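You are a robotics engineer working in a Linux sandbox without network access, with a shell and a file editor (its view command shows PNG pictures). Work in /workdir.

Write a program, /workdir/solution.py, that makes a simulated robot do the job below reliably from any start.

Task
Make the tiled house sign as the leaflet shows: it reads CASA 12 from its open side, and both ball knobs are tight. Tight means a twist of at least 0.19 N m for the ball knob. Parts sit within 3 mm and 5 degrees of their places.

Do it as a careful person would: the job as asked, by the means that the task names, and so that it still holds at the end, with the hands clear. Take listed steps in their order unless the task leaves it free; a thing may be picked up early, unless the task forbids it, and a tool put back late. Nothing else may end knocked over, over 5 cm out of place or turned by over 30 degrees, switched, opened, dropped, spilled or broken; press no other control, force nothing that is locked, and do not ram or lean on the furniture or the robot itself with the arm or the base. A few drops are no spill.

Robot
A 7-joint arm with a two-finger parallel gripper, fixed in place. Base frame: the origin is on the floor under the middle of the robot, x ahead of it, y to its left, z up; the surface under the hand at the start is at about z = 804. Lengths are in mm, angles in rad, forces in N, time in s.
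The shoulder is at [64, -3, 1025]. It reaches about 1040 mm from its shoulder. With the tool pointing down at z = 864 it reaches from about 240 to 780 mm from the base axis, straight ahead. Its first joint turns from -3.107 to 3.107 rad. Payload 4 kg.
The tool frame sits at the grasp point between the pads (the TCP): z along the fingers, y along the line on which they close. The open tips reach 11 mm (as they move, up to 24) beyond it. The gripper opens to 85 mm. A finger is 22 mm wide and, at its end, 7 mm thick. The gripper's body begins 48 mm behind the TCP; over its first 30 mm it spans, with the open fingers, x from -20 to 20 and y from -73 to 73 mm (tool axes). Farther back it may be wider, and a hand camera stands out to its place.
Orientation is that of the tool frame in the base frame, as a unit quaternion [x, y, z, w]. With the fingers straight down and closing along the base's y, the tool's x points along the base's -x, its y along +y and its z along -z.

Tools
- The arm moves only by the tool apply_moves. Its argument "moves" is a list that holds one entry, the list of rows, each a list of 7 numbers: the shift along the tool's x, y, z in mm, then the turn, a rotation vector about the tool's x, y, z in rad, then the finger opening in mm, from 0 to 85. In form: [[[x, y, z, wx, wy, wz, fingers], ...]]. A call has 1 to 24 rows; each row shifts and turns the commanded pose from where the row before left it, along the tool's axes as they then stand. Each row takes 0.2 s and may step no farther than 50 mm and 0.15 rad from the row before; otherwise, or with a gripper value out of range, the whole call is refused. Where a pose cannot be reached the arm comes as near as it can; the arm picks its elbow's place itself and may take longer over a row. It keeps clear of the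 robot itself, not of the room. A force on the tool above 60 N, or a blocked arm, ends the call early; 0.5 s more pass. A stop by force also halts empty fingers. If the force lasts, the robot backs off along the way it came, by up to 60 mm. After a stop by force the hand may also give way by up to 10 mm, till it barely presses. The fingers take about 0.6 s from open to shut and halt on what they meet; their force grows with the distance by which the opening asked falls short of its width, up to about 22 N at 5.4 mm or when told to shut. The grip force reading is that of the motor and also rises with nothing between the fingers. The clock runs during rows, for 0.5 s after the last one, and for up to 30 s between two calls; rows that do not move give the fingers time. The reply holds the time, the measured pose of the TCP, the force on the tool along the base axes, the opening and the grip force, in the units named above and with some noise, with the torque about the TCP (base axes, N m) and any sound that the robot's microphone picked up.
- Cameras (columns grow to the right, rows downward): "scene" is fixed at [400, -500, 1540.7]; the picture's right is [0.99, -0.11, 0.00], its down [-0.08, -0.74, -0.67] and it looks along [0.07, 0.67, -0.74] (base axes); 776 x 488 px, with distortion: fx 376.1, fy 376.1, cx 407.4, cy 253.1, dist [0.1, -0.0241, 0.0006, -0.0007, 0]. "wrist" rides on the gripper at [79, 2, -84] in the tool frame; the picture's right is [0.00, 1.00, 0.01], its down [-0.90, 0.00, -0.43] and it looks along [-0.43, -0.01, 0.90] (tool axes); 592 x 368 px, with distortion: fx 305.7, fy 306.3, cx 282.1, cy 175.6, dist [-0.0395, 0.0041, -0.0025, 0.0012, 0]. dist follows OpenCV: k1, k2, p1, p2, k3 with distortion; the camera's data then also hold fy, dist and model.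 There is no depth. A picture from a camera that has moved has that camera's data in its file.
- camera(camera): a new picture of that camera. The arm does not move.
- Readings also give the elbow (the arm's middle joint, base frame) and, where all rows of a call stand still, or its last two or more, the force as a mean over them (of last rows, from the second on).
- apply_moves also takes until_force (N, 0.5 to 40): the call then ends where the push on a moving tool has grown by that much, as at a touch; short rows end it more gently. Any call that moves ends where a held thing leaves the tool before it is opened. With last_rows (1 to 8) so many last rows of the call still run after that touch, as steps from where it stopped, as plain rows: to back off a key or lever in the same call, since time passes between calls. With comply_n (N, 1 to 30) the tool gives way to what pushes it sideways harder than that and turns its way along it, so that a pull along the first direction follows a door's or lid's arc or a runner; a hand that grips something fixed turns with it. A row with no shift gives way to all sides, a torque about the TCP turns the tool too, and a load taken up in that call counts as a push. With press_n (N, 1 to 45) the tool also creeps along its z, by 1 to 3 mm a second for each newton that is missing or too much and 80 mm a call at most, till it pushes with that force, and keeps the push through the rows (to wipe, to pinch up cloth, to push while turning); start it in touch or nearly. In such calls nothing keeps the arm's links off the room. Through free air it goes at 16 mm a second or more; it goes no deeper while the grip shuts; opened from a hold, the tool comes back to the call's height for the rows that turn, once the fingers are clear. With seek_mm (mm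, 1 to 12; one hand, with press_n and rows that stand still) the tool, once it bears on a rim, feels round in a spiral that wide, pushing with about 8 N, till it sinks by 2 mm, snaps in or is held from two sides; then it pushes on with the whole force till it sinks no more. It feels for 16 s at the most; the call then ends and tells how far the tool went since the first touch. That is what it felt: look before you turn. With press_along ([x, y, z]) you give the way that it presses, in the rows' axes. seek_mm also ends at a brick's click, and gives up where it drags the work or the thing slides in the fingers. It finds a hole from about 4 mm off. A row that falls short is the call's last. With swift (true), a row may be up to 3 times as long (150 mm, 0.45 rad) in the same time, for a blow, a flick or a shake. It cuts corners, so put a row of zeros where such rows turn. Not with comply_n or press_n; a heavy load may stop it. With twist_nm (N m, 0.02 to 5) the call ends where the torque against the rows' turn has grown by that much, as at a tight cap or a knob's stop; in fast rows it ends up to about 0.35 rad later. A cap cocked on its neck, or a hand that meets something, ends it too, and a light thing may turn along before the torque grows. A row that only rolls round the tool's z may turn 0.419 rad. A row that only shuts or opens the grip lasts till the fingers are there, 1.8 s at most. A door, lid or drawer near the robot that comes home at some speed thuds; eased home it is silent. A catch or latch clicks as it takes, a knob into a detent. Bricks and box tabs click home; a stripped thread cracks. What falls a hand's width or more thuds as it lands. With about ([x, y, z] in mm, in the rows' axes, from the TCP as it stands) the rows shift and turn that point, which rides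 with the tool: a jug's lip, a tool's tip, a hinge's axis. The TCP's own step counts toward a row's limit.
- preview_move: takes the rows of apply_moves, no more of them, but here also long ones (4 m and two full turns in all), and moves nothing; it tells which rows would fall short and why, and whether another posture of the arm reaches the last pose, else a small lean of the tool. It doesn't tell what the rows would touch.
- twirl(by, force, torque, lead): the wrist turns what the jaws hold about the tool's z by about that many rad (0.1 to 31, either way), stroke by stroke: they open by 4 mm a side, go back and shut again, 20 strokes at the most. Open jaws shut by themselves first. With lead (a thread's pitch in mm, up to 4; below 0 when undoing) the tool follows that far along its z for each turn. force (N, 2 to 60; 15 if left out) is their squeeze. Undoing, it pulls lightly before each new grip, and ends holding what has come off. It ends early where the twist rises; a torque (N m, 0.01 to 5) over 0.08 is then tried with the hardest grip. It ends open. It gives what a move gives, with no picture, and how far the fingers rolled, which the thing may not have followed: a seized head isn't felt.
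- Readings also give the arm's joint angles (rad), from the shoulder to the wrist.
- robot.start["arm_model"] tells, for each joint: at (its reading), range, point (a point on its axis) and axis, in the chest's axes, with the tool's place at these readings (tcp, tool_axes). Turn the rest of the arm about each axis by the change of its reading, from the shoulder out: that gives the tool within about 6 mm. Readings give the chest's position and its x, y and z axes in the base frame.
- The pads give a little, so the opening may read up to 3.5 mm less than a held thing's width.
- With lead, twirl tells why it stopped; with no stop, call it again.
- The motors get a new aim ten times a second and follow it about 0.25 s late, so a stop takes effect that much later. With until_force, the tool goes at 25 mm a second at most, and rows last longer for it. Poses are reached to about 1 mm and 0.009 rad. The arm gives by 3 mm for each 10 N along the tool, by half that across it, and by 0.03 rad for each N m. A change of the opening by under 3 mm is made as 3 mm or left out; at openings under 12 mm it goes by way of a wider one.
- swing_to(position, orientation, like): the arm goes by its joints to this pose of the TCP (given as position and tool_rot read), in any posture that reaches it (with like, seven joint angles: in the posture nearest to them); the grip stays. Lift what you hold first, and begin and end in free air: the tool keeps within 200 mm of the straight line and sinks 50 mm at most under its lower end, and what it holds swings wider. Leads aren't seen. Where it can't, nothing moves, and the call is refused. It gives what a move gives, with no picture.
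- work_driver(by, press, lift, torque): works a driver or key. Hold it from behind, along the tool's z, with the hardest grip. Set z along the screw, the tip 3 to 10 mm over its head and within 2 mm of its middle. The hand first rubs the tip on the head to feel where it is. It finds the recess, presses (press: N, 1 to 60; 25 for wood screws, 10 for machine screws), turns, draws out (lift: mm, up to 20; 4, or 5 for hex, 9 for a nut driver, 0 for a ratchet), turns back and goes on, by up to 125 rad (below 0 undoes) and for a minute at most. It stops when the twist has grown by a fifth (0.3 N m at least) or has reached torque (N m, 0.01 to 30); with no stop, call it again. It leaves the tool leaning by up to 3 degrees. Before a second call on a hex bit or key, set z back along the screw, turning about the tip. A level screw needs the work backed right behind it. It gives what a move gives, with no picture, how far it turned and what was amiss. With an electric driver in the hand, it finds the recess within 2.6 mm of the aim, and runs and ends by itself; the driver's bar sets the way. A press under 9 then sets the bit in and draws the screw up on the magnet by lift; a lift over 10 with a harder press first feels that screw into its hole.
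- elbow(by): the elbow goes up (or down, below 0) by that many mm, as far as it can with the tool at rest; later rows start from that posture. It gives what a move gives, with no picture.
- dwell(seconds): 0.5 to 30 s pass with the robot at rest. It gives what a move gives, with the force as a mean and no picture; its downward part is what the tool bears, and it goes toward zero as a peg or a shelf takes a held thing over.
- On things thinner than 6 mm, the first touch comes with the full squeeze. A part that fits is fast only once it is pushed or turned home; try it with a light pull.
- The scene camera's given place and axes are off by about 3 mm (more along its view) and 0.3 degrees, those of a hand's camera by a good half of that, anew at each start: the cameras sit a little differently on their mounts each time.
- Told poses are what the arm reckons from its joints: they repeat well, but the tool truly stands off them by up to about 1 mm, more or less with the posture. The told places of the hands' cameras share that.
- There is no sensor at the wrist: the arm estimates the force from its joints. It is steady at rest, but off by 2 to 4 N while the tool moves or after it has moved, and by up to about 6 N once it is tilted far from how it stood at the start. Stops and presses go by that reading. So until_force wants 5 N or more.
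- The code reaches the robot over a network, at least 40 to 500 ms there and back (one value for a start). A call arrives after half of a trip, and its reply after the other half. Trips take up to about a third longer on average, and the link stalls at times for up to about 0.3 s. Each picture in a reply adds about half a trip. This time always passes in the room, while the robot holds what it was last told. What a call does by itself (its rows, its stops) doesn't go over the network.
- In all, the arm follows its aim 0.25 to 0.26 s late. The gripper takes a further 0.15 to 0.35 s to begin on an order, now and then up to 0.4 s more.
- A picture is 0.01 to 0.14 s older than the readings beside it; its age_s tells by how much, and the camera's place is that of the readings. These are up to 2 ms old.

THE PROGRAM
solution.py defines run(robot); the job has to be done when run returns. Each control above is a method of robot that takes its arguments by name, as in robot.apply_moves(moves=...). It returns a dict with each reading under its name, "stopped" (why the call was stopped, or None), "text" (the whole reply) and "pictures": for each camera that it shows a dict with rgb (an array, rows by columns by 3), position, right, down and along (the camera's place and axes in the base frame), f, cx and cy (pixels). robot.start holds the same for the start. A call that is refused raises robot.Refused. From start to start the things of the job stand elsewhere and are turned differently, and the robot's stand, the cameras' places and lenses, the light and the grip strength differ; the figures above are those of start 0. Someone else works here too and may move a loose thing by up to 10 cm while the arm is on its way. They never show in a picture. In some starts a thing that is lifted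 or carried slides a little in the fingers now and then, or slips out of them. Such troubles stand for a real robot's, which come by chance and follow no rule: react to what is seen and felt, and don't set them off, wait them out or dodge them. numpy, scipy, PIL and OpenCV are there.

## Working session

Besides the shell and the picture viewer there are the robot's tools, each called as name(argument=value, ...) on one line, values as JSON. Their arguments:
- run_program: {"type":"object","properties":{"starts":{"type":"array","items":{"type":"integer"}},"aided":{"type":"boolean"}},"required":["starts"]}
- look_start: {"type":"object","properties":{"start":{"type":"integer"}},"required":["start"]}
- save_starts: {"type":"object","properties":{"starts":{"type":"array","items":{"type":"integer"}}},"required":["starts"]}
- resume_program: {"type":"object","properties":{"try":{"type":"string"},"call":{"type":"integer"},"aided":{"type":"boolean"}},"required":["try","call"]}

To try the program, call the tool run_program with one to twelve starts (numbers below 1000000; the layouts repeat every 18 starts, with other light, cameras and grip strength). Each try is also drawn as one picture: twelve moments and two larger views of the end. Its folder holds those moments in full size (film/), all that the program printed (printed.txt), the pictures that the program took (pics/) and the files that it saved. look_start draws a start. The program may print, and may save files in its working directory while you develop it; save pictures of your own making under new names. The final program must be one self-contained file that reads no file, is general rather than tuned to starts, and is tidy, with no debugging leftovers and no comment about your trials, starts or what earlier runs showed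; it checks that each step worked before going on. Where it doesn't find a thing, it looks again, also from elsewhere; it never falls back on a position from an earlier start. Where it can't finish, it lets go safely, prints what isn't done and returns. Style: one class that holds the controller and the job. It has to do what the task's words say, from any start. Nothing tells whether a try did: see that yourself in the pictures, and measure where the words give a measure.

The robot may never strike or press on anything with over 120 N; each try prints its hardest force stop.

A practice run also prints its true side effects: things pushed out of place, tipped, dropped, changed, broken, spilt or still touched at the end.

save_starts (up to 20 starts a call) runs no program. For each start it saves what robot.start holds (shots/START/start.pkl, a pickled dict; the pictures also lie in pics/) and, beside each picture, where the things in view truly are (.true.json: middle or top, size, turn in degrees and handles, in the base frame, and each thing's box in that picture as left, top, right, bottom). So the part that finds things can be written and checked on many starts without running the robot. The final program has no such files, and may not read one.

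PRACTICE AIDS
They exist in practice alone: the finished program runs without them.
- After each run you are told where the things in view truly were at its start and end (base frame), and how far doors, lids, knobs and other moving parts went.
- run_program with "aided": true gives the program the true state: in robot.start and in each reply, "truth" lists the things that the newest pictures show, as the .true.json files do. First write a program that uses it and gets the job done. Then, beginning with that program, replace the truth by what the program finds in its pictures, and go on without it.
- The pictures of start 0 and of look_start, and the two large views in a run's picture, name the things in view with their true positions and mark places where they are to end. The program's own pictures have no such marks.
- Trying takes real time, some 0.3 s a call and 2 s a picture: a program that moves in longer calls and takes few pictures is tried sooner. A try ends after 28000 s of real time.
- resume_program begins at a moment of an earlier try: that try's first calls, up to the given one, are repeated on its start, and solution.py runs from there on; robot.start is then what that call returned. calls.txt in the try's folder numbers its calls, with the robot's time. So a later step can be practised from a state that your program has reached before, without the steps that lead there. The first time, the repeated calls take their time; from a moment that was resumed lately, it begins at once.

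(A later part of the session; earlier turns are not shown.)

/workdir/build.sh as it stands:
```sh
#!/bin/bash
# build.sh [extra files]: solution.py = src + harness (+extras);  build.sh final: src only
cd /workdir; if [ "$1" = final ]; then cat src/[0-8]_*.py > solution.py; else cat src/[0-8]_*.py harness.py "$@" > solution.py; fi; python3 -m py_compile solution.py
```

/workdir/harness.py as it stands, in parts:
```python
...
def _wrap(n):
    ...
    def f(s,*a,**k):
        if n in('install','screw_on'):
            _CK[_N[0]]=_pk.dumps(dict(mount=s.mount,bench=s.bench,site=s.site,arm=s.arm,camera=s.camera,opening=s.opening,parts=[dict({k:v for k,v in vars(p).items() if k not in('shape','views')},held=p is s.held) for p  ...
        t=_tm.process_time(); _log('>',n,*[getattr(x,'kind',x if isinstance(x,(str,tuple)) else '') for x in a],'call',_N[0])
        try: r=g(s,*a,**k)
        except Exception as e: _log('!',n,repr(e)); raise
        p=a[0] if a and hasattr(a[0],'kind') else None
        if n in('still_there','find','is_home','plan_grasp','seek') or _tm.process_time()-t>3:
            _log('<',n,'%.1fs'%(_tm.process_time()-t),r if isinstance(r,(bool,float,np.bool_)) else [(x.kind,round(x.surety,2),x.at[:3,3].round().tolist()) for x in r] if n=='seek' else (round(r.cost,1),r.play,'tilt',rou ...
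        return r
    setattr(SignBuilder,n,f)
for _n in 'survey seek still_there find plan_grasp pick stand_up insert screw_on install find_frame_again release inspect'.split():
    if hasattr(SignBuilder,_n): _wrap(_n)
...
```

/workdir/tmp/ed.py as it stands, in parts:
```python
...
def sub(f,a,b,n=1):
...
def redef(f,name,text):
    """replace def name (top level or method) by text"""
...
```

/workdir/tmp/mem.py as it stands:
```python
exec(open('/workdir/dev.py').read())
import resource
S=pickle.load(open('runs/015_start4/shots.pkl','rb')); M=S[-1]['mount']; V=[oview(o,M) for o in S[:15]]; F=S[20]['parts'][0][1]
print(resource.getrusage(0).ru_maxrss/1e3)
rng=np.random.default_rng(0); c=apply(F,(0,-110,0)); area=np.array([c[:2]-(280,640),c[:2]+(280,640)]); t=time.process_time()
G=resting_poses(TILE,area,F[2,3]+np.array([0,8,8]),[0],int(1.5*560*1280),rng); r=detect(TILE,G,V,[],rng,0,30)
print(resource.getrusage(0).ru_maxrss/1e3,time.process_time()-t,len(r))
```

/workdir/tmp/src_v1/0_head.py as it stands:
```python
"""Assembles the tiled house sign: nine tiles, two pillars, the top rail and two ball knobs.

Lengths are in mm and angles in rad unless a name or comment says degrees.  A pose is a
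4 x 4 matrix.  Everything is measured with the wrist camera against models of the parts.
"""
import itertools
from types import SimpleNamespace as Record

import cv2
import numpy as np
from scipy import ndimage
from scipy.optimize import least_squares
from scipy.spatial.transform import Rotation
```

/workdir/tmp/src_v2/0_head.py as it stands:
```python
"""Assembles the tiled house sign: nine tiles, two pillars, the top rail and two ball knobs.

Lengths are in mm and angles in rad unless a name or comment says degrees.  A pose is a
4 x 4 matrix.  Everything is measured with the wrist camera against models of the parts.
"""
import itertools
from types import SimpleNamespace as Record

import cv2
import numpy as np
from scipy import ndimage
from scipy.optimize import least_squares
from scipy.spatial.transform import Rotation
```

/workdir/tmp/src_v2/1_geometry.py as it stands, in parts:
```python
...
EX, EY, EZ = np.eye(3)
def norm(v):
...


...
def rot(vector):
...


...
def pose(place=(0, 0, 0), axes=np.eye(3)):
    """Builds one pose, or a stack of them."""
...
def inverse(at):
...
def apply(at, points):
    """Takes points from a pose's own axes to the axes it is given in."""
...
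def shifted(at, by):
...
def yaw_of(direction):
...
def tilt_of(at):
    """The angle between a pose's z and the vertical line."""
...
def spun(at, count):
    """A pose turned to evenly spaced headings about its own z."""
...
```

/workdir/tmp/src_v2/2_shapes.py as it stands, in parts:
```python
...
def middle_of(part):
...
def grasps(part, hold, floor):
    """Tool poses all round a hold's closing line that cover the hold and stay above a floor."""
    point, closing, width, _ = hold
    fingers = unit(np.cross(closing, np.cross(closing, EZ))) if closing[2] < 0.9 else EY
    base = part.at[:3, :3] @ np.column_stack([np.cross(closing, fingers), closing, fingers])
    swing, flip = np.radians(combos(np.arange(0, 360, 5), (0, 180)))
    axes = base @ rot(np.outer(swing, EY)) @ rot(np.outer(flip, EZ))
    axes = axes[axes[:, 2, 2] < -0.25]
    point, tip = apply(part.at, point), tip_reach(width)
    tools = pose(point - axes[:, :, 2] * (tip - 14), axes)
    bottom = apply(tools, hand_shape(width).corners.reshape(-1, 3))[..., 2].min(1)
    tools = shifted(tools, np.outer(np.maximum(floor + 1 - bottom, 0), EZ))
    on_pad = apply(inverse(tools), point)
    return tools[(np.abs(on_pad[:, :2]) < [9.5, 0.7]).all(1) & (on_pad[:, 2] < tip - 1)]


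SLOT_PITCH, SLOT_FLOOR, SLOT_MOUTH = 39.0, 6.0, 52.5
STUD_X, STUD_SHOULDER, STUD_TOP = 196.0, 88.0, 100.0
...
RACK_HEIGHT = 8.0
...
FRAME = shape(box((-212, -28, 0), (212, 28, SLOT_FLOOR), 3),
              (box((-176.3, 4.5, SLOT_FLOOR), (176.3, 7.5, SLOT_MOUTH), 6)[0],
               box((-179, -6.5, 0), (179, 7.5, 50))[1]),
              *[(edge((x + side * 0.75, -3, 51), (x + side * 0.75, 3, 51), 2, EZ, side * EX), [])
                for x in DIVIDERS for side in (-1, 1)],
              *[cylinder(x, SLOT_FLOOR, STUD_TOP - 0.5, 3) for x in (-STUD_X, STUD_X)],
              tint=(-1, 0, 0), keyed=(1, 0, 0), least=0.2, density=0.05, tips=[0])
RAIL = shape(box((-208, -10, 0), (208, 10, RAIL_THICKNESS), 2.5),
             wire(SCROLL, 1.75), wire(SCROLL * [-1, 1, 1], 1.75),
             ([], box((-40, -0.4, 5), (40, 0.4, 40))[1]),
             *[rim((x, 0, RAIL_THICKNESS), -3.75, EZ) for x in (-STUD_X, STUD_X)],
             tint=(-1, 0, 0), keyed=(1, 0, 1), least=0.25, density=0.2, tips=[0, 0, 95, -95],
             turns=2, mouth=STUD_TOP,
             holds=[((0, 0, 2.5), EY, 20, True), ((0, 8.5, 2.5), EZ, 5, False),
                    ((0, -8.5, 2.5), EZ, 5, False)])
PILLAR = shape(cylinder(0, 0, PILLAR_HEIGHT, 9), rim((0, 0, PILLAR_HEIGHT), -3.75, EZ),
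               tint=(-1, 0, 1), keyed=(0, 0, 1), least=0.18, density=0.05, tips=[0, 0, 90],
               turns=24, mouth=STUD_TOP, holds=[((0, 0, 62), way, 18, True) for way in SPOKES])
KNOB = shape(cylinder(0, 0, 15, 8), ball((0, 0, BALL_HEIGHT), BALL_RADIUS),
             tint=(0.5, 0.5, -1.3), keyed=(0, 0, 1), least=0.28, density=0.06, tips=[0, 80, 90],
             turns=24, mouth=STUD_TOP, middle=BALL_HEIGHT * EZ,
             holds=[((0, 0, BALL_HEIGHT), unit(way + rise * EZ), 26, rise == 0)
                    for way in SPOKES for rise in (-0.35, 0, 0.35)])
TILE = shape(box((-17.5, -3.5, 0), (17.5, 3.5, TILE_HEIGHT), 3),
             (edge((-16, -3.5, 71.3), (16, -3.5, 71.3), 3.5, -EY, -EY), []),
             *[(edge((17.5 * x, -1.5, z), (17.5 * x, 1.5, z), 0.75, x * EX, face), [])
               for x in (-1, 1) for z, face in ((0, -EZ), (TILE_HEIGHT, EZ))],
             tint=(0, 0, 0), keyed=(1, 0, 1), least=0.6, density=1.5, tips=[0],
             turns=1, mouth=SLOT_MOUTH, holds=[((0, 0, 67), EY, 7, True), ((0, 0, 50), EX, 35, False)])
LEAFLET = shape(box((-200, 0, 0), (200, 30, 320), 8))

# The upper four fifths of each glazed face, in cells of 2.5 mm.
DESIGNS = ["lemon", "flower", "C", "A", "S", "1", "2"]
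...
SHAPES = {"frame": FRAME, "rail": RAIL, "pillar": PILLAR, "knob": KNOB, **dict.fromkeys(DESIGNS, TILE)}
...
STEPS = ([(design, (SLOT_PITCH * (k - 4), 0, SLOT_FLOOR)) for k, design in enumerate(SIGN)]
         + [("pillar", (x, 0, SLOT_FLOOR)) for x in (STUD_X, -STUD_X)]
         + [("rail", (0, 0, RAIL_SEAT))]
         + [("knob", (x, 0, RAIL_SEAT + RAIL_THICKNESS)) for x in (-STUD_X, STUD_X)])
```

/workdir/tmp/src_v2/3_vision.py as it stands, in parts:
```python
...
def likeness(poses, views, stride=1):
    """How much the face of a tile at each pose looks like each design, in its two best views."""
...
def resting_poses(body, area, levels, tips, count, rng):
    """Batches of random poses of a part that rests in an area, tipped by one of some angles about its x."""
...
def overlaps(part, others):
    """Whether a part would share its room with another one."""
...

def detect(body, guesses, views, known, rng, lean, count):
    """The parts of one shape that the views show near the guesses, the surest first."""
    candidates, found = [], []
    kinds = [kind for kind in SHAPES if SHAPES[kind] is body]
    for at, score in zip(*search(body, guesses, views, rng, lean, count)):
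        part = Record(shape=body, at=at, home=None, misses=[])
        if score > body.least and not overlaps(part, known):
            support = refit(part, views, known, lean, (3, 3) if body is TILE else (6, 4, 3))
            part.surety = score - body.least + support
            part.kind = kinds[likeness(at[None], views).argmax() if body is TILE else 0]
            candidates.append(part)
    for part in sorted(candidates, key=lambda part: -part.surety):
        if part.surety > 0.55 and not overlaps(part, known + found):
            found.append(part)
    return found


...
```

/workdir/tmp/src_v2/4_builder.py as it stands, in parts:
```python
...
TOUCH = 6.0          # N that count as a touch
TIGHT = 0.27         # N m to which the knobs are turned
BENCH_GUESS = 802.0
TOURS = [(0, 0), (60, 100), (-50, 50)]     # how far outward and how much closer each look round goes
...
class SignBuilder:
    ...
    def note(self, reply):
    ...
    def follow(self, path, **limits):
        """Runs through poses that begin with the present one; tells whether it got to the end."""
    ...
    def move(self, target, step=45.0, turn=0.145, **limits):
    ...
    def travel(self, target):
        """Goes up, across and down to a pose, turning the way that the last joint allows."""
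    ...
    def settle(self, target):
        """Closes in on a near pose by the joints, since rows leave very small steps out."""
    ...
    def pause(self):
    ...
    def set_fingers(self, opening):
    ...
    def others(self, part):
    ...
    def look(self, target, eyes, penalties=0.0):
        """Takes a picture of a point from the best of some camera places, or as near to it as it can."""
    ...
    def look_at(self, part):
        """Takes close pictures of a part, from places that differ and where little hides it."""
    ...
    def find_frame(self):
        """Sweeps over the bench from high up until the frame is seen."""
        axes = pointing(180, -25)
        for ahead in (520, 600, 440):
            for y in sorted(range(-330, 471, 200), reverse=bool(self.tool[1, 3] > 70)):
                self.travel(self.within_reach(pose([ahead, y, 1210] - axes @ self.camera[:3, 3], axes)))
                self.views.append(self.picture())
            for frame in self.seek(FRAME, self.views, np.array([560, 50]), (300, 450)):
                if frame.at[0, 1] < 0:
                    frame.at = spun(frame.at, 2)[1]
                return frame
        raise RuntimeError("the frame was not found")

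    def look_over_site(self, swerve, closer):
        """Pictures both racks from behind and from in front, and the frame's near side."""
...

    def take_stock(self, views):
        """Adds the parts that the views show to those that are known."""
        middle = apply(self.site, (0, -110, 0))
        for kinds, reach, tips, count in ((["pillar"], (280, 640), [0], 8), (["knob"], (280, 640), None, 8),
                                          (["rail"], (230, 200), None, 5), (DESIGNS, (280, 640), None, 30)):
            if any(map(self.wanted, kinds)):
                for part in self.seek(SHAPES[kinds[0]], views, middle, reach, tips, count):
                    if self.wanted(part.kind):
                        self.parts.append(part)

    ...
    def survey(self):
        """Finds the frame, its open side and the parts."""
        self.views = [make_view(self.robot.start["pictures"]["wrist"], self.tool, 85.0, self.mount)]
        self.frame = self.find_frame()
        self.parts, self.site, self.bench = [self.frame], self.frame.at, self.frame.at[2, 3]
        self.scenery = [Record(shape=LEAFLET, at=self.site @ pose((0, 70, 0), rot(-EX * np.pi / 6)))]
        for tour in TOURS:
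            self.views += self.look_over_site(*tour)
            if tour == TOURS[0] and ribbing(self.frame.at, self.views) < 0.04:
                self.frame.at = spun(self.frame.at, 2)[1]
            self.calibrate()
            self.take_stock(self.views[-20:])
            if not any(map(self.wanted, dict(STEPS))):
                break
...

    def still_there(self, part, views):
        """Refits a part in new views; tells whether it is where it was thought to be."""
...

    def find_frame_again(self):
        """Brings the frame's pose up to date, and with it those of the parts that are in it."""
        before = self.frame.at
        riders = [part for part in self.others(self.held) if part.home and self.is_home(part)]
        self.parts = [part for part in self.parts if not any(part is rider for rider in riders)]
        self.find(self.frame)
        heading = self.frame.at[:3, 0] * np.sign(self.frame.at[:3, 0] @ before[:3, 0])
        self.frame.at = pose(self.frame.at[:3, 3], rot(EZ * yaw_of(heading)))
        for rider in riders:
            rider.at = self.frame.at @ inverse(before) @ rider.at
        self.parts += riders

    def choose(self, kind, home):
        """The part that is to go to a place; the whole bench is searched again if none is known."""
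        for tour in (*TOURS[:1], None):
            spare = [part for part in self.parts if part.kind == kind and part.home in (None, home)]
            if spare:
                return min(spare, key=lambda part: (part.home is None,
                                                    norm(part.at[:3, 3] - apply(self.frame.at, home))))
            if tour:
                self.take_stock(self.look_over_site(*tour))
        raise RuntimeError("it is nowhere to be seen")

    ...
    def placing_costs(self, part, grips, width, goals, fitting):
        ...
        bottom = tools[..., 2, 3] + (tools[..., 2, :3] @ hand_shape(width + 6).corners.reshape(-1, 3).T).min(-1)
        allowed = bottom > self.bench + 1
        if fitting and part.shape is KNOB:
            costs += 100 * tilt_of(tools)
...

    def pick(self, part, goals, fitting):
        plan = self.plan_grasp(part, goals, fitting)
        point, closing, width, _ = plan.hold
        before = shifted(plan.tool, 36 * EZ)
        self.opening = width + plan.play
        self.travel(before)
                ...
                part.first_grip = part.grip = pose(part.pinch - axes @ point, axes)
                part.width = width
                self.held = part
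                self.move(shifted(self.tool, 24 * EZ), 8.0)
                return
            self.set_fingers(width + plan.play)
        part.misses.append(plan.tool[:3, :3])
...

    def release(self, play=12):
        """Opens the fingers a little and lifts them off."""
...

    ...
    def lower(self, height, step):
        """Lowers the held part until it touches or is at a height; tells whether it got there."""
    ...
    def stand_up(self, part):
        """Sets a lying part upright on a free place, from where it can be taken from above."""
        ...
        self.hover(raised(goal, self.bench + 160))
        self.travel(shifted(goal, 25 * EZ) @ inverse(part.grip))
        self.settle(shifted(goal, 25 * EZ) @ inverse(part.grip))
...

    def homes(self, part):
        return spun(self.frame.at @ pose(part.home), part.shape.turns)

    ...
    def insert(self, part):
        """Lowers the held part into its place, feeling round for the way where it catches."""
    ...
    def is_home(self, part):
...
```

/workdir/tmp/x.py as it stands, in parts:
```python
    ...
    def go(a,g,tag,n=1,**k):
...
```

```bash
cd /workdir; python3 - <<'E'
exec(open('tmp/ed.py').read())
# shapes
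sub(S,'density=0.05, tips=[0])','density=0.05, rests=[[0]])')
sub(S,'tips=[0, 0, 95, -95],','rests=[[0, 0, 95, -95]],')
sub(S,'''holds=[((0, 0, 2.5), EY, 20, True), ((0, 8.5, 2.5), EZ, 5, False),
                    ((0, -8.5, 2.5), EZ, 5, False)])''','''holds=[((0, 0, 2.5), EY, 20, True), *[((x, 9, 2.5), EZ, 5, False) for x in (-130, 130)]])''')
sub(S,'tips=[0, 0, 90],','rests=[[0], [90, 90, 75]],')
sub(S,'tips=[0, 80, 90],','rests=[[0, 80, 90]],')
sub(S,'''density=1.5, tips=[0],
             turns=1, mouth=SLOT_MOUTH, holds=[((0, 0, 67), EY, 7, True), ((0, 0, 50), EX, 35, False)])
''','''density=1.5,
             rests=[[0], [-90, -90, -105, -75, -55, -30], [90, 90, 105, 75, 55, 30]], turns=1, mouth=SLOT_MOUTH,
             holds=[((0, 0, 67), EY, 7, True), *[((0, 0, z), EX, 35, False) for z in (58, 42)]])
TILE_BACK = Record(**{**vars(TILE), "tint": (2.5, -3.5, 1), "least": 0.3, "density": 0.5})
''')
sub(S,'point, closing, width, _ = hold','point, closing, width, firm = hold')
sub(S,'(tip - 14)','(tip - (14 if firm else 6))')
# vision
sub(V,'def detect(body, guesses, views, known, rng, lean, count):','def detect(body, kind, guesses, views, known, rng, lean, count):')
sub(V,'''    kinds = [kind for kind in SHAPES if SHAPES[kind] is body]
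''','')
sub(V,'''            part.kind = kinds[likeness(at[None], views).argmax() if body is TILE else 0]
''','''            part.kind = DESIGNS[likeness(at[None], views).argmax()] if body is TILE else kind
            part.shape = SHAPES[kind]
''')
# builder
redef(B,'seek','''
    def seek(self, kind, tips, views, centre, reach):
        """The parts of a kind's shape that are not yet known and rest, so tipped, within reach of a point."""
        body = TILE_BACK if kind in DESIGNS and tips[0] > 0 else SHAPES[kind]
        if body is FRAME:
            levels, lean = ([0], 0) if self.frame else (np.arange(-15, 16, 3), 0.02)
        elif any(tips) and body is not KNOB:
            levels, lean = [0, 0, 3, 6, 8, 8, 11, 14, 18, 18], 1
        else:
            levels, lean = [0, RACK_HEIGHT, RACK_HEIGHT], 0.5 * any(tips)
        area = centre[:2] + np.outer([-1, 1], reach)
        number = int(body.density * np.prod(area[1] - area[0]))
        guesses = resting_poses(body, area, self.bench + np.array(levels), tips, number, self.rng)
        count = 5 + 3 * sum(len(self.missing(other)) for other in [SHAPES[kind]])
        return detect(body, kind, guesses, views, self.others(self.held), self.rng, lean, count)
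''')
sub(B,'count = 5 + 3 * sum(len(self.missing(other)) for other in [SHAPES[kind]])','count = 5 + 3 * len(self.missing(SHAPES[kind]))')
sub(B,'self.seek(FRAME, self.views,','self.seek("frame", [0], self.views,')
redef(B,'wanted','''
    def missing(self, body=None):
        """The kinds of the parts that are not known, of one shape or of all."""
        kinds = Counter(kind for kind, _ in STEPS) - Counter(part.kind for part in self.parts)
        return [kind for kind in kinds.elements() if body is None or SHAPES[kind] is body]
''')
sub('src/0_head.py','import itertools\n','import itertools\nfrom collections import Counter\n')
redef(B,'take_stock','''
    def take_stock(self, views, fallen, centre=None, reach=(280, 640)):
        """Adds the missing parts that the views show, if so asked also those that have fallen over."""
        centre = apply(self.site, (0, -110, 0)) if centre is None else centre
        for body in (PILLAR, KNOB, RAIL, TILE):
            found = [part for tips in body.rests[:3 if fallen else 1] for kind in self.missing(body)[:1]
                     for part in self.seek(kind, tips, views, centre, reach)]
            for part in sorted(found, key=lambda part: -part.surety):
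                if part.kind in self.missing() and not overlaps(part, self.parts):
                    self.parts.append(part)
''')
sub(B,'''            self.take_stock(self.views[-20:])
            if not any(map(self.wanted, dict(STEPS))):''','''            self.take_stock(self.views[-20:], tour == TOURS[-1])
            if not self.missing():''')
redef(B,'find','''
    def look_round(self, part, angles):
        """Pictures the place where a part was, from farther off."""
        centre = np.append(middle_of(part)[:2], self.bench + 30)
        return [self.look(centre, centre + [170 * np.cos(angle), 170 * np.sin(angle), 270])
                for angle in np.radians(angles)]

    def find(self, part):
        """Tells whether a part is where it was thought to be; if not, looks for it farther and farther round."""
        views = self.look_at(part)
        places = [part.at]
        if norm((middle_of(part) - self.homes(part)[0, :3, 3])[:2]) < 12:
            places.append(self.homes(part)[0])
        for angles in ((), (0, 180), (60, 120, 240, 300)):
            views += self.look_round(part, angles)
            self.parts = self.others(part)
            for part.at in places:
                if self.still_there(part, views):
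                    self.parts.append(part)
                    return True
            if angles:
                self.take_stock(views, True, middle_of(part), (160, 160))
                if part.kind not in self.missing():
                    break
        return False
''')
redef(B,'find_frame_again','''
    def find_frame_again(self):
        """Brings the frame's pose up to date, and with it those of the parts that are in it."""
        frame, before = self.frame, self.frame.at
        riders = [part for part in self.others(self.held) if part.home and self.is_home(part)]
        views = self.look_at(frame)
        if not self.still_there(frame, views):
            views += self.look_round(frame, (120, 240))
            everything = self.parts
            self.parts = [part for part in everything if not any(part is own for own in [frame, *riders])]
            matches = self.seek("frame", [0], views, before[:3, 3], (160, 160))
            self.parts = everything
            if not matches:
                raise RuntimeError("the frame is nowhere to be seen")
            frame.at = matches[0].at
        heading = frame.at[:3, 0] * np.sign(frame.at[:3, 0] @ before[:3, 0])
        frame.at = pose([*frame.at[:2, 3], self.bench], rot(EZ * yaw_of(heading)))
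        for rider in riders:
            rider.at = frame.at @ inverse(before) @ rider.at
''')
redef(B,'choose','''
    def choose(self, kind, home):
        """The part that is to go to a place; the whole bench is searched again if none is known."""
        for tour in (*TOURS, None):
            spare = [part for part in self.parts if part.kind == kind and part.home in (None, home)]
            if spare or not tour:
                return min(spare, default=None, key=lambda part: (
                    part.home is None, norm(part.at[:3, 3] - apply(self.frame.at, home))))
            self.take_stock(self.look_over_site(*tour), True)
''')
s=open(B).read()
s=s.replace('''                part.width = width
                self.held = part
                self.move(shifted(self.tool, 24 * EZ), 8.0)
                return
''','''                part.width, part.source = width, part.at
                self.held = part
                return
''').replace('def pick(self, part, goals, fitting):','def grasp(self, part, goals, fitting):').replace('''    def release(self''','''    def pick(self, part, goals, fitting):
        self.grasp(part, goals, fitting)
        self.move(shifted(self.tool, 24 * EZ), 8.0)

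    def release(self''')
s=s.replace('''        allowed = bottom > self.bench + 1
''','''        costs += np.maximum(self.bench + 32 - bottom, 0) / 8
        allowed = bottom > self.bench + 1
''')
a=s.index('        self.travel(shifted(goal, 25 * EZ)'); b=s.index('    def homes(')
s=s[:a]+'''        self.set_down(goal)

    def set_down(self, goal):
        part = self.held
        self.travel(shifted(goal, 25 * EZ) @ inverse(part.grip))
        self.settle(shifted(goal, 25 * EZ) @ inverse(part.grip))
        if self.lower(goal[2, 3] + 4, 5.0):
            self.lower(goal[2, 3] - 0.5, 1.5)
        self.release()
        part.at = goal

    def tip_up(self, rail):
        """Rolls a rail that lies on its side over its lower edge, until it drops flat when let go."""
        rail.at = max(spun(rail.at, 2), key=lambda at: at[2, 1])
        hinge, tilt = rail.at @ pose(-RAIL.half[1] * EY), np.arctan2(*rail.at[2, 1:3])
        rolls = hinge @ pose(axes=rot(np.outer([*np.linspace(0, tilt - 0.9, 14), tilt], -EX))) @ inverse(hinge)
        leaning, flat = rolls[-2:] @ rail.at
        self.grasp(rail, leaning[None], False)
        self.follow(rolls[:-1] @ self.tool)
        self.held, rail.at = None, flat
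        self.set_fingers(rail.width + 8)
        self.move(self.tool @ pose(-35 * EZ), 4.0)

'''+s[b:]
open(B,'w').write(s)
redef(B,'screw_on','''
    def twist(self, width):
        """Turns a knob with the hardest grip and returns the twist that it bore, by the wrist's give."""
        twists = []
        for angle in (0.5, 0.12, 0.12):
            self.set_fingers(0)
            self.move(self.tool @ pose(axes=rot(angle * EZ)), turn=0.06)
            self.pause()
            wound = self.joints[6]
            self.set_fingers(width + 12)
            twists.append((wound - self.joints[6]) / WRIST_GIVE)
            self.move(self.tool @ pose(axes=rot(-angle * EZ)))
        return np.median(twists)

    def screw_on(self, knob):
        """Lowers the held knob onto its stud and turns it until it is tight."""
        self.lower(self.bench + STUD_SHOULDER + 3, 1.5)
        self.held, knob.at = None, self.homes(knob)[0]
        for _ in range(7):
            self.note(self.robot.twirl(by=31.0, force=15.0, torque=1.4 * TIGHT, lead=THREAD_PITCH))
            self.opening = knob.width + 12
            knob.tight = bool(self.reply["stopped"]) and self.twist(knob.width) >= TIGHT
            if knob.tight:
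                break
        self.move(shifted(self.tool, 30 * EZ), 10.0)
''')
sub(B,'TIGHT = 0.27         # N m to which the knobs are turned','''TIGHT = 0.19         # N m that a knob has to bear
WRIST_GIVE = 0.03    # rad for each N m
THREAD_PITCH = 1.0''')
redef(B,'install','''
    def work_on(self, part):
        """Does the next thing that brings a part nearer to its place; tells whether it is seen there."""
        if not self.held:
            if not self.find(part):
                raise RuntimeError("it is no longer where it was")
            if self.is_home(part):
                return True
            part.upset, part.tries = tilt_of(part.at) > 0.6, 0
            if not part.upset:
                self.pick(part, self.homes(part), True)
        part.tries += 1
        if part.tries > 3:
            self.set_down(part.source)
        elif not part.upset:
            self.insert(part)
        elif part.shape is RAIL:
            self.tip_up(part)
        else:
            self.stand_up(part)
        return False

    def install(self, kind, home):
        """Works at one step until its part is seen in place."""
        for _ in range(16):
            try:
                part = self.held or self.choose(kind, home)
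                if not part:
                    break
                part.home = home
                if self.work_on(part):
                    return True
            except (RuntimeError, self.robot.Refused) as setback:
                print(f"{kind}: {setback}")
        return False
''')
H='harness.py'
sub(H,"find_frame_again release","find_frame_again tip_up set_down twist release")
sub(H,"'plan_grasp','seek')","'plan_grasp','seek','twist')")
sub(H,"x.at[:3,3].round().tolist())","x.at[:3,3].round().tolist(),round(np.degrees(tilt_of(x.at))))")
E
sed -i 's/detect(TILE,G/detect(TILE,"A",G/' tmp/mem.py; ./build.sh; cp -r src tmp/src_v3
```

```text
(no output)
```

run_program(starts=[1,2,3,5,6,13], aided=true)

```text
start 1: the program ran to its end; ended at 1236 s after 609 calls; force stops 0; side effects: none; picture: runs/022_start1/film.png
truly, at the start (base frame, mm): sign frame middle [662.0, 38.0, 859.0], turned -97.0 degrees; letter s tile middle [589.0, 355.0, 854.0], turned -74.0 degrees; lemon tile middle [596.0, -287.0, 854.0], turned 109.0 degrees; number one tile middle [494.0, -269.0, 854.0], turned 117.0 degrees; letter a tile middle [680.0, 369.0, 854.0], turned -73.0 degrees; flower tile middle [580.0, -241.0, 854.0], turned -76.0 degrees; pillar middle [486.0, 357.0, 855.0], turned 160.0 degrees; letter a tile middle [645.0, -354.0, 854.0], turned -76.0 degrees; number two tile middle [684.0, 313.0, 854.0], turned 107.0 degrees; lemon tile middle [583.0, 416.0, 854.0], turned 105.0 degrees; letter c tile middle [648.0, 440.0, 854.0], turned -73.0 degrees; pillar middle [443.0, -319.0, 855.0], turned 93.0 degrees; top rail middle [520.0, -14.0, 843.0], turned -120.0 degrees; ball knob middle [645.0, 285.0, 829.0], turned 54.0 degrees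; ball knob middle [563.0, -322.0, 829.0], turned -170.0 degrees; left tile rack middle [589.0, 355.0, 824.0], turned -74.0 degrees
truly, at the end (base frame, mm): sign frame middle [661.0, 38.0, 859.0], turned -97.0 degrees; letter s tile middle [666.0, 77.0, 852.0], turned -97.0 degrees; lemon tile middle [642.0, -117.0, 852.0], turned -97.0 degrees; number one tile middle [652.0, -40.0, 852.0], turned -97.0 degrees; letter a tile middle [671.0, 115.0, 852.0], turned -97.0 degrees; flower tile middle [656.0, -1.0, 852.0], turned -97.0 degrees; pillar middle [686.0, 232.0, 853.0], turned 127.0 degrees; letter a tile middle [661.0, 38.0, 852.0], turned -97.0 degrees; number two tile middle [647.0, -78.0, 852.0], turned -97.0 degrees; lemon tile middle [681.0, 193.0, 852.0], turned -97.0 degrees; letter c tile middle [676.0, 154.0, 852.0], turned -97.0 degrees; pillar middle [637.0, -156.0, 853.0], turned 2.0 degrees; top rail middle [662.0, 38.0, 912.0], turned -97.0 degrees; ball knob middle [685.0, 233.0, 915.0], turned -140.0 degrees; ball knob middle [638.0, -157.0, 915.0], turned -78.0 degrees; sign leaflet middle [817.0, 26.0, 941.0], turned -93.0 degrees

start 2: the program ran to its end; ended at 1409 s after 623 calls; force stops 0; side effects: none; picture: runs/022_start2/film.png
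truly, at the start (base frame, mm): sign frame middle [654.0, 73.0, 849.0], turned 85.0 degrees; letter s tile middle [618.0, 373.0, 844.0], turned 87.0 degrees; lemon tile middle [533.0, -231.0, 844.0], turned -81.0 degrees; number one tile middle [634.0, -181.0, 844.0], turned -97.0 degrees; letter a tile middle [630.0, -255.0, 844.0], turned -82.0 degrees; flower tile middle [525.0, 422.0, 844.0], turned 94.0 degrees; pillar middle [471.0, 506.0, 845.0], turned 5.0 degrees; letter a tile middle [530.0, 507.0, 844.0], turned 91.0 degrees; number two tile middle [626.0, 505.0, 844.0], turned 87.0 degrees; lemon tile middle [624.0, -310.0, 844.0], turned 84.0 degrees; letter c tile middle [602.0, 426.0, 844.0], turned -114.0 degrees; pillar middle [454.0, -253.0, 845.0], turned -131.0 degrees; top rail middle [463.0, 86.0, 838.0], turned 98.0 degrees; ball knob middle [534.0, 343.0, 813.0], turned -157.0 degrees; ball knob middle [407.0, -288.0, 811.0], turned 153.0 degrees; rail rest middle [454.0, 93.0, 808.0], turned -87.0 degrees
truly, at the end (base frame, mm): sign frame middle [654.0, 74.0, 849.0], turned 85.0 degrees; letter s tile middle [650.0, 35.0, 842.0], turned 85.0 degrees; lemon tile middle [640.0, -82.0, 842.0], turned 85.0 degrees; number one tile middle [660.0, 152.0, 842.0], turned 85.0 degrees; letter a tile middle [647.0, -3.0, 842.0], turned 85.0 degrees; flower tile middle [657.0, 113.0, 842.0], turned 85.0 degrees; pillar middle [670.0, 270.0, 843.0], turned 2.0 degrees; letter a tile middle [654.0, 74.0, 842.0], turned 85.0 degrees; number two tile middle [664.0, 191.0, 842.0], turned 85.0 degrees; lemon tile middle [667.0, 230.0, 842.0], turned 86.0 degrees; letter c tile middle [644.0, -42.0, 842.0], turned 85.0 degrees; pillar middle [638.0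, -122.0, 843.0], turned 103.0 degrees; top rail middle [654.0, 74.0, 902.0], turned 85.0 degrees; ball knob middle [670.0, 269.0, 905.0], turned 92.0 degrees; ball knob middle [637.0, -121.0, 905.0], turned -177.0 degrees; sign leaflet middle [816.0, 89.0, 931.0], turned -92.0 degrees

start 3: the program ran to its end; ended at 1327 s after 639 calls; force stops 0; side effects: none; picture: runs/022_start3/film.png
truly, at the start (base frame, mm): sign frame middle [533.0, 135.0, 849.0], turned -83.0 degrees; letter s tile middle [532.0, -290.0, 845.0], turned -84.0 degrees; lemon tile middle [393.0, 448.0, 845.0], turned 79.0 degrees; number one tile middle [503.0, -148.0, 845.0], turned 84.0 degrees; letter a tile middle [466.0, 447.0, 845.0], turned -85.0 degrees; flower tile middle [422.0, 526.0, 845.0], turned -84.0 degrees; pillar middle [331.0, 481.0, 845.0], turned 38.0 degrees; letter a tile middle [416.0, -169.0, 845.0], turned -86.0 degrees; number two tile middle [500.0, 533.0, 845.0], turned -92.0 degrees; lemon tile middle [460.0, 399.0, 845.0], turned 72.0 degrees; letter c tile middle [511.0, -248.0, 845.0], turned -95.0 degrees; pillar middle [362.0, -187.0, 845.0], turned 108.0 degrees; top rail middle [374.0, 110.0, 838.0], turned -93.0 degrees; ball knob middle [295.0, 369.0, 814.0], turned -108.0 degrees; ball knob middle [449.0, -301.0, 820.0], turned 96.0 degrees; rail rest middle [379.0, 125.0, 808.0], turned -86.0 degrees
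truly, at the end (base frame, mm): sign frame middle [533.0, 136.0, 849.0], turned -83.0 degrees; letter s tile middle [528.0, 175.0, 843.0], turned -83.0 degrees; lemon tile middle [552.0, -19.0, 843.0], turned -83.0 degrees; number one tile middle [542.0, 58.0, 843.0], turned -83.0 degrees; letter a tile middle [524.0, 214.0, 843.0], turned -83.0 degrees; flower tile middle [538.0, 97.0, 843.0], turned -83.0 degrees; pillar middle [510.0, 331.0, 843.0], turned -25.0 degrees; letter a tile middle [533.0, 137.0, 843.0], turned -83.0 degrees; number two tile middle [547.0, 20.0, 843.0], turned -83.0 degrees; lemon tile middle [514.0, 291.0, 843.0], turned -83.0 degrees; letter c tile middle [518.0, 252.0, 843.0], turned -83.0 degrees; pillar middle [557.0, -59.0, 843.0], turned -116.0 degrees; top rail middle [533.0, 136.0, 903.0], turned -83.0 degrees; ball knob middle [509.0, 331.0, 906.0], turned 16.0 degrees; ball knob middle [556.0, -58.0, 906.0], turned -106.0 degrees; sign leaflet middle [683.0, 154.0, 932.0], turned -83.0 degrees
truly, parts that move: calculator seven key slides from 0 (shut) to 2 (open) mm: -0 at the start, -0 to -0 on the way, -0 at the end; postal scale tare button slides from 0 (shut) to 2 (open) mm: -0 at the start, -0 to -0 on the way, -0 at the end
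flower: it did not go in

start 5: the program ran to its end; ended at 1382 s after 606 calls; force stops 0; side effects: none; picture: runs/022_start5/film.png
truly, at the start (base frame, mm): sign frame middle [656.0, 0.0, 844.0], turned -89.0 degrees; letter s tile middle [593.0, -393.0, 839.0], turned 80.0 degrees; lemon tile middle [515.0, -257.0, 839.0], turned 81.0 degrees; number one tile middle [604.0, 320.0, 839.0], turned 73.0 degrees; letter a tile middle [596.0, -321.0, 839.0], turned 72.0 degrees; flower tile middle [609.0, -256.0, 839.0], turned 86.0 degrees; pillar middle [475.0, 417.0, 840.0], turned 15.0 degrees; letter a tile middle [531.0, 404.0, 839.0], turned -103.0 degrees; number two tile middle [562.0, 455.0, 839.0], turned 80.0 degrees; lemon tile middle [617.0, 456.0, 839.0], turned 66.0 degrees; letter c tile middle [606.0, 377.0, 839.0], turned 92.0 degrees; pillar middle [478.0, -259.0, 840.0], turned -128.0 degrees; top rail middle [460.0, 21.0, 815.0], turned -80.0 degrees; ball knob middle [453.0, 334.0, 814.0], turned 1.0 degrees; ball knob middle [567.0, -452.0, 806.0], turned -97.0 degrees
truly, at the end (base frame, mm): sign frame middle [655.0, 0.0, 844.0], turned -89.0 degrees; letter s tile middle [654.0, 39.0, 837.0], turned -89.0 degrees; lemon tile middle [658.0, -157.0, 837.0], turned -89.0 degrees; number one tile middle [656.0, -78.0, 837.0], turned -89.0 degrees; letter a tile middle [655.0, -1.0, 837.0], turned -89.0 degrees; flower tile middle [656.0, -39.0, 837.0], turned -89.0 degrees; pillar middle [651.0, 196.0, 838.0], turned 96.0 degrees; letter a tile middle [653.0, 77.0, 837.0], turned -89.0 degrees; number two tile middle [657.0, -117.0, 837.0], turned -89.0 degrees; lemon tile middle [652.0, 156.0, 837.0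], turned -89.0 degrees; letter c tile middle [653.0, 116.0, 837.0], turned -89.0 degrees; pillar middle [659.0, -196.0, 838.0], turned 1.0 degrees; top rail middle [654.0, -1.0, 897.0], turned -89.0 degrees; ball knob middle [651.0, 196.0, 900.0], turned 69.0 degrees; ball knob middle [659.0, -196.0, 900.0], turned -74.0 degrees; right tile rack middle [536.0, -325.0, 809.0], turned -94.0 degrees

start 6: the program ran to its end; ended at 1905 s after 923 calls; force stops 0; side effects: none; picture: runs/022_start6/film.png
truly, at the start (base frame, mm): sign frame middle [701.0, 59.0, 856.0], turned -87.0 degrees; letter s tile middle [649.0, 419.0, 852.0], turned -83.0 degrees; lemon tile middle [553.0, 424.0, 852.0], turned -70.0 degrees; number one tile middle [640.0, 354.0, 852.0], turned 92.0 degrees; letter a tile middle [641.0, 484.0, 852.0], turned -83.0 degrees; flower tile middle [700.0, -357.0, 852.0], turned 93.0 degrees; pillar middle [472.0, 459.0, 853.0], turned -147.0 degrees; letter a tile middle [672.0, -238.0, 852.0], turned 78.0 degrees; number two tile middle [596.0, -230.0, 852.0], turned -74.0 degrees; lemon tile middle [697.0, -291.0, 852.0], turned 93.0 degrees; letter c tile middle [562.0, 474.0, 852.0], turned 97.0 degrees; pillar middle [520.0, -261.0, 853.0], turned -77.0 degrees; top rail middle [585.0, 72.0, 844.0], turned -84.0 degrees; ball knob middle [524.0, 269.0, 818.0], turned 143.0 degrees; ball knob middle [738.0, -180.0, 819.0], turned 152.0 degrees; rail rest middle [541.0, 38.0, 815.0], turned -105.0 degrees
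truly, at the end (base frame, mm): sign frame middle [700.0, 58.0, 856.0], turned -87.0 degrees; letter s tile middle [699.0, 97.0, 850.0], turned -87.0 degrees; lemon tile middle [693.0, 214.0, 850.0], turned -87.0 degrees; number one tile middle [704.0, -20.0, 850.0], turned -87.0 degrees; letter a tile middle [697.0, 136.0, 850.0], turned -87.0 degrees; flower tile middle [700.0, -357.0, 852.0], turned 93.0 degrees; pillar middle [473.0, 459.0, 853.0], turned -147.0 degrees; letter a tile middle [700.0, 57.0, 850.0], turned -87.0 degrees; number two tile middle [706.0, -60.0, 850.0], turned -87.0 degrees; lemon tile middle [702.0, 18.0, 850.0], turned 93.0 degrees; letter c tile middle [695.0, 174.0, 850.0], turned -87.0 degrees; pillar middle [520.0, -261.0, 853.0], turned -77.0 degrees; top rail middle [585.0, 72.0, 844.0], turned -84.0 degrees; ball knob middle [524.0, 269.0, 818.0], turned 143.0 degrees; ball knob middle [738.0, -180.0, 819.0], turned 152.0 degrees; sign leaflet middle [861.0, 67.0, 939.0], turned -87.0 degrees
truly, parts that move: calculator clear key slides from 0 (shut) to 2 (open) mm: -0 at the start, -0 to -0 on the way, -0 at the end; calculator one key slides from 0 (shut) to 2 (open) mm: -0 at the start, -0 to -0 on the way, -0 at the end; calculator four key slides from 0 (shut) to 2 (open) mm: -0 at the start, -0 to -0 on the way, -0 at the end; calculator seven key slides from 0 (shut) to 2 (open) mm: -0 at the start, -0 to -0 on the way, -0 at the end; calculator zero key slides from 0 (shut) to 2 (open) mm: -0 at the start, -0 to -0 on the way, -0 at the end
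flower: it is no longer where it was
flower: it is no longer where it was
lemon: it is no longer where it was
lemon: it is no longer where it was
lemon: it is no longer where it was
lemon: it is no longer where it was
lemon: it is no longer where it was
lemon: the hand cannot get at it
lemon: the hand cannot get at it
lemon: the hand cannot get at it
lemon: the hand cannot get at it
lemon: the hand cannot get at it
lemon: the hand cannot get at it
lemon: the hand cannot get at it
lemon: the hand cannot get at it
lemon: the hand cannot get at it
lemon: the hand cannot get at it
lemon: it is no longer where it was
not done lemon

start 13: the program ran to its end; ended at 1120 s after 720 calls; force stops 0; side effects: none; picture: runs/022_start13/film.png
truly, at the start (base frame, mm): sign frame middle [584.0, 81.0, 859.0], turned -80.0 degrees; letter s tile middle [611.0, -272.0, 854.0], turned 118.0 degrees; lemon tile middle [424.0, 457.0, 854.0], turned -84.0 degrees; number one tile middle [492.0, 400.0, 854.0], turned 93.0 degrees; letter a tile middle [484.0, 469.0, 854.0], turned 101.0 degrees; flower tile middle [530.0, -220.0, 854.0], turned 119.0 degrees; pillar middle [375.0, 416.0, 855.0], turned -122.0 degrees; letter a tile middle [575.0, -208.0, 854.0], turned 117.0 degrees; number two tile middle [443.0, 395.0, 854.0], turned -81.0 degrees; lemon tile middle [489.0, 340.0, 854.0], turned 93.0 degrees; letter c tile middle [634.0, -327.0, 854.0], turned 120.0 degrees; pillar middle [442.0, -271.0, 855.0], turned -127.0 degrees; top rail middle [374.0, 55.0, 819.0], turned -89.0 degrees; ball knob middle [375.0, 468.0, 829.0], turned -130.0 degrees; ball knob middle [555.0, -327.0, 829.0], turned 46.0 degrees; left tile rack middle [430.0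, 391.0, 824.0], turned -84.0 degrees
truly, at the end (base frame, mm): sign frame middle [584.0, 80.0, 859.0], turned -80.0 degrees; letter s tile middle [577.0, 119.0, 852.0], turned -80.0 degrees; lemon tile middle [612.0, -73.0, 852.0], turned -80.0 degrees; number one tile middle [598.0, 3.0, 852.0], turned -80.0 degrees; letter a tile middle [571.0, 157.0, 852.0], turned -80.0 degrees; flower tile middle [591.0, 42.0, 852.0], turned -80.0 degrees; pillar middle [550.0, 274.0, 853.0], turned 98.0 degrees; letter a tile middle [584.0, 81.0, 852.0], turned -79.0 degrees; number two tile middle [605.0, -35.0, 852.0], turned -80.0 degrees; lemon tile middle [557.0, 234.0, 852.0], turned -80.0 degrees; letter c tile middle [564.0, 196.0, 852.0], turned -80.0 degrees; pillar middle [618.0, -113.0, 853.0], turned 106.0 degrees; top rail middle [400.0, 55.0, 830.0], turned -88.0 degrees; ball knob middle [555.0, -327.0, 829.0], turned 46.0 degrees; rail rest middle [437.0, 30.0, 818.0], turned -88.0 degrees; sign leaflet middle [748.0, 89.0, 941.0], turned -85.0 degrees
rail: the fingers did not get hold of it
rail: the hand cannot get at it
rail: the fingers did not get hold of it
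rail: the hand cannot get at it
rail: the fingers did not get hold of it
rail: the hand cannot get at it
rail: the hand cannot get at it
rail: the fingers did not get hold of it
rail: the fingers did not get hold of it
rail: the fingers did not get hold of it
rail: the hand cannot get at it
rail: the fingers did not get hold of it
rail: the fingers did not get hold of it
rail: the fingers did not get hold of it
rail: the fingers did not get hold of it
not done rail
```

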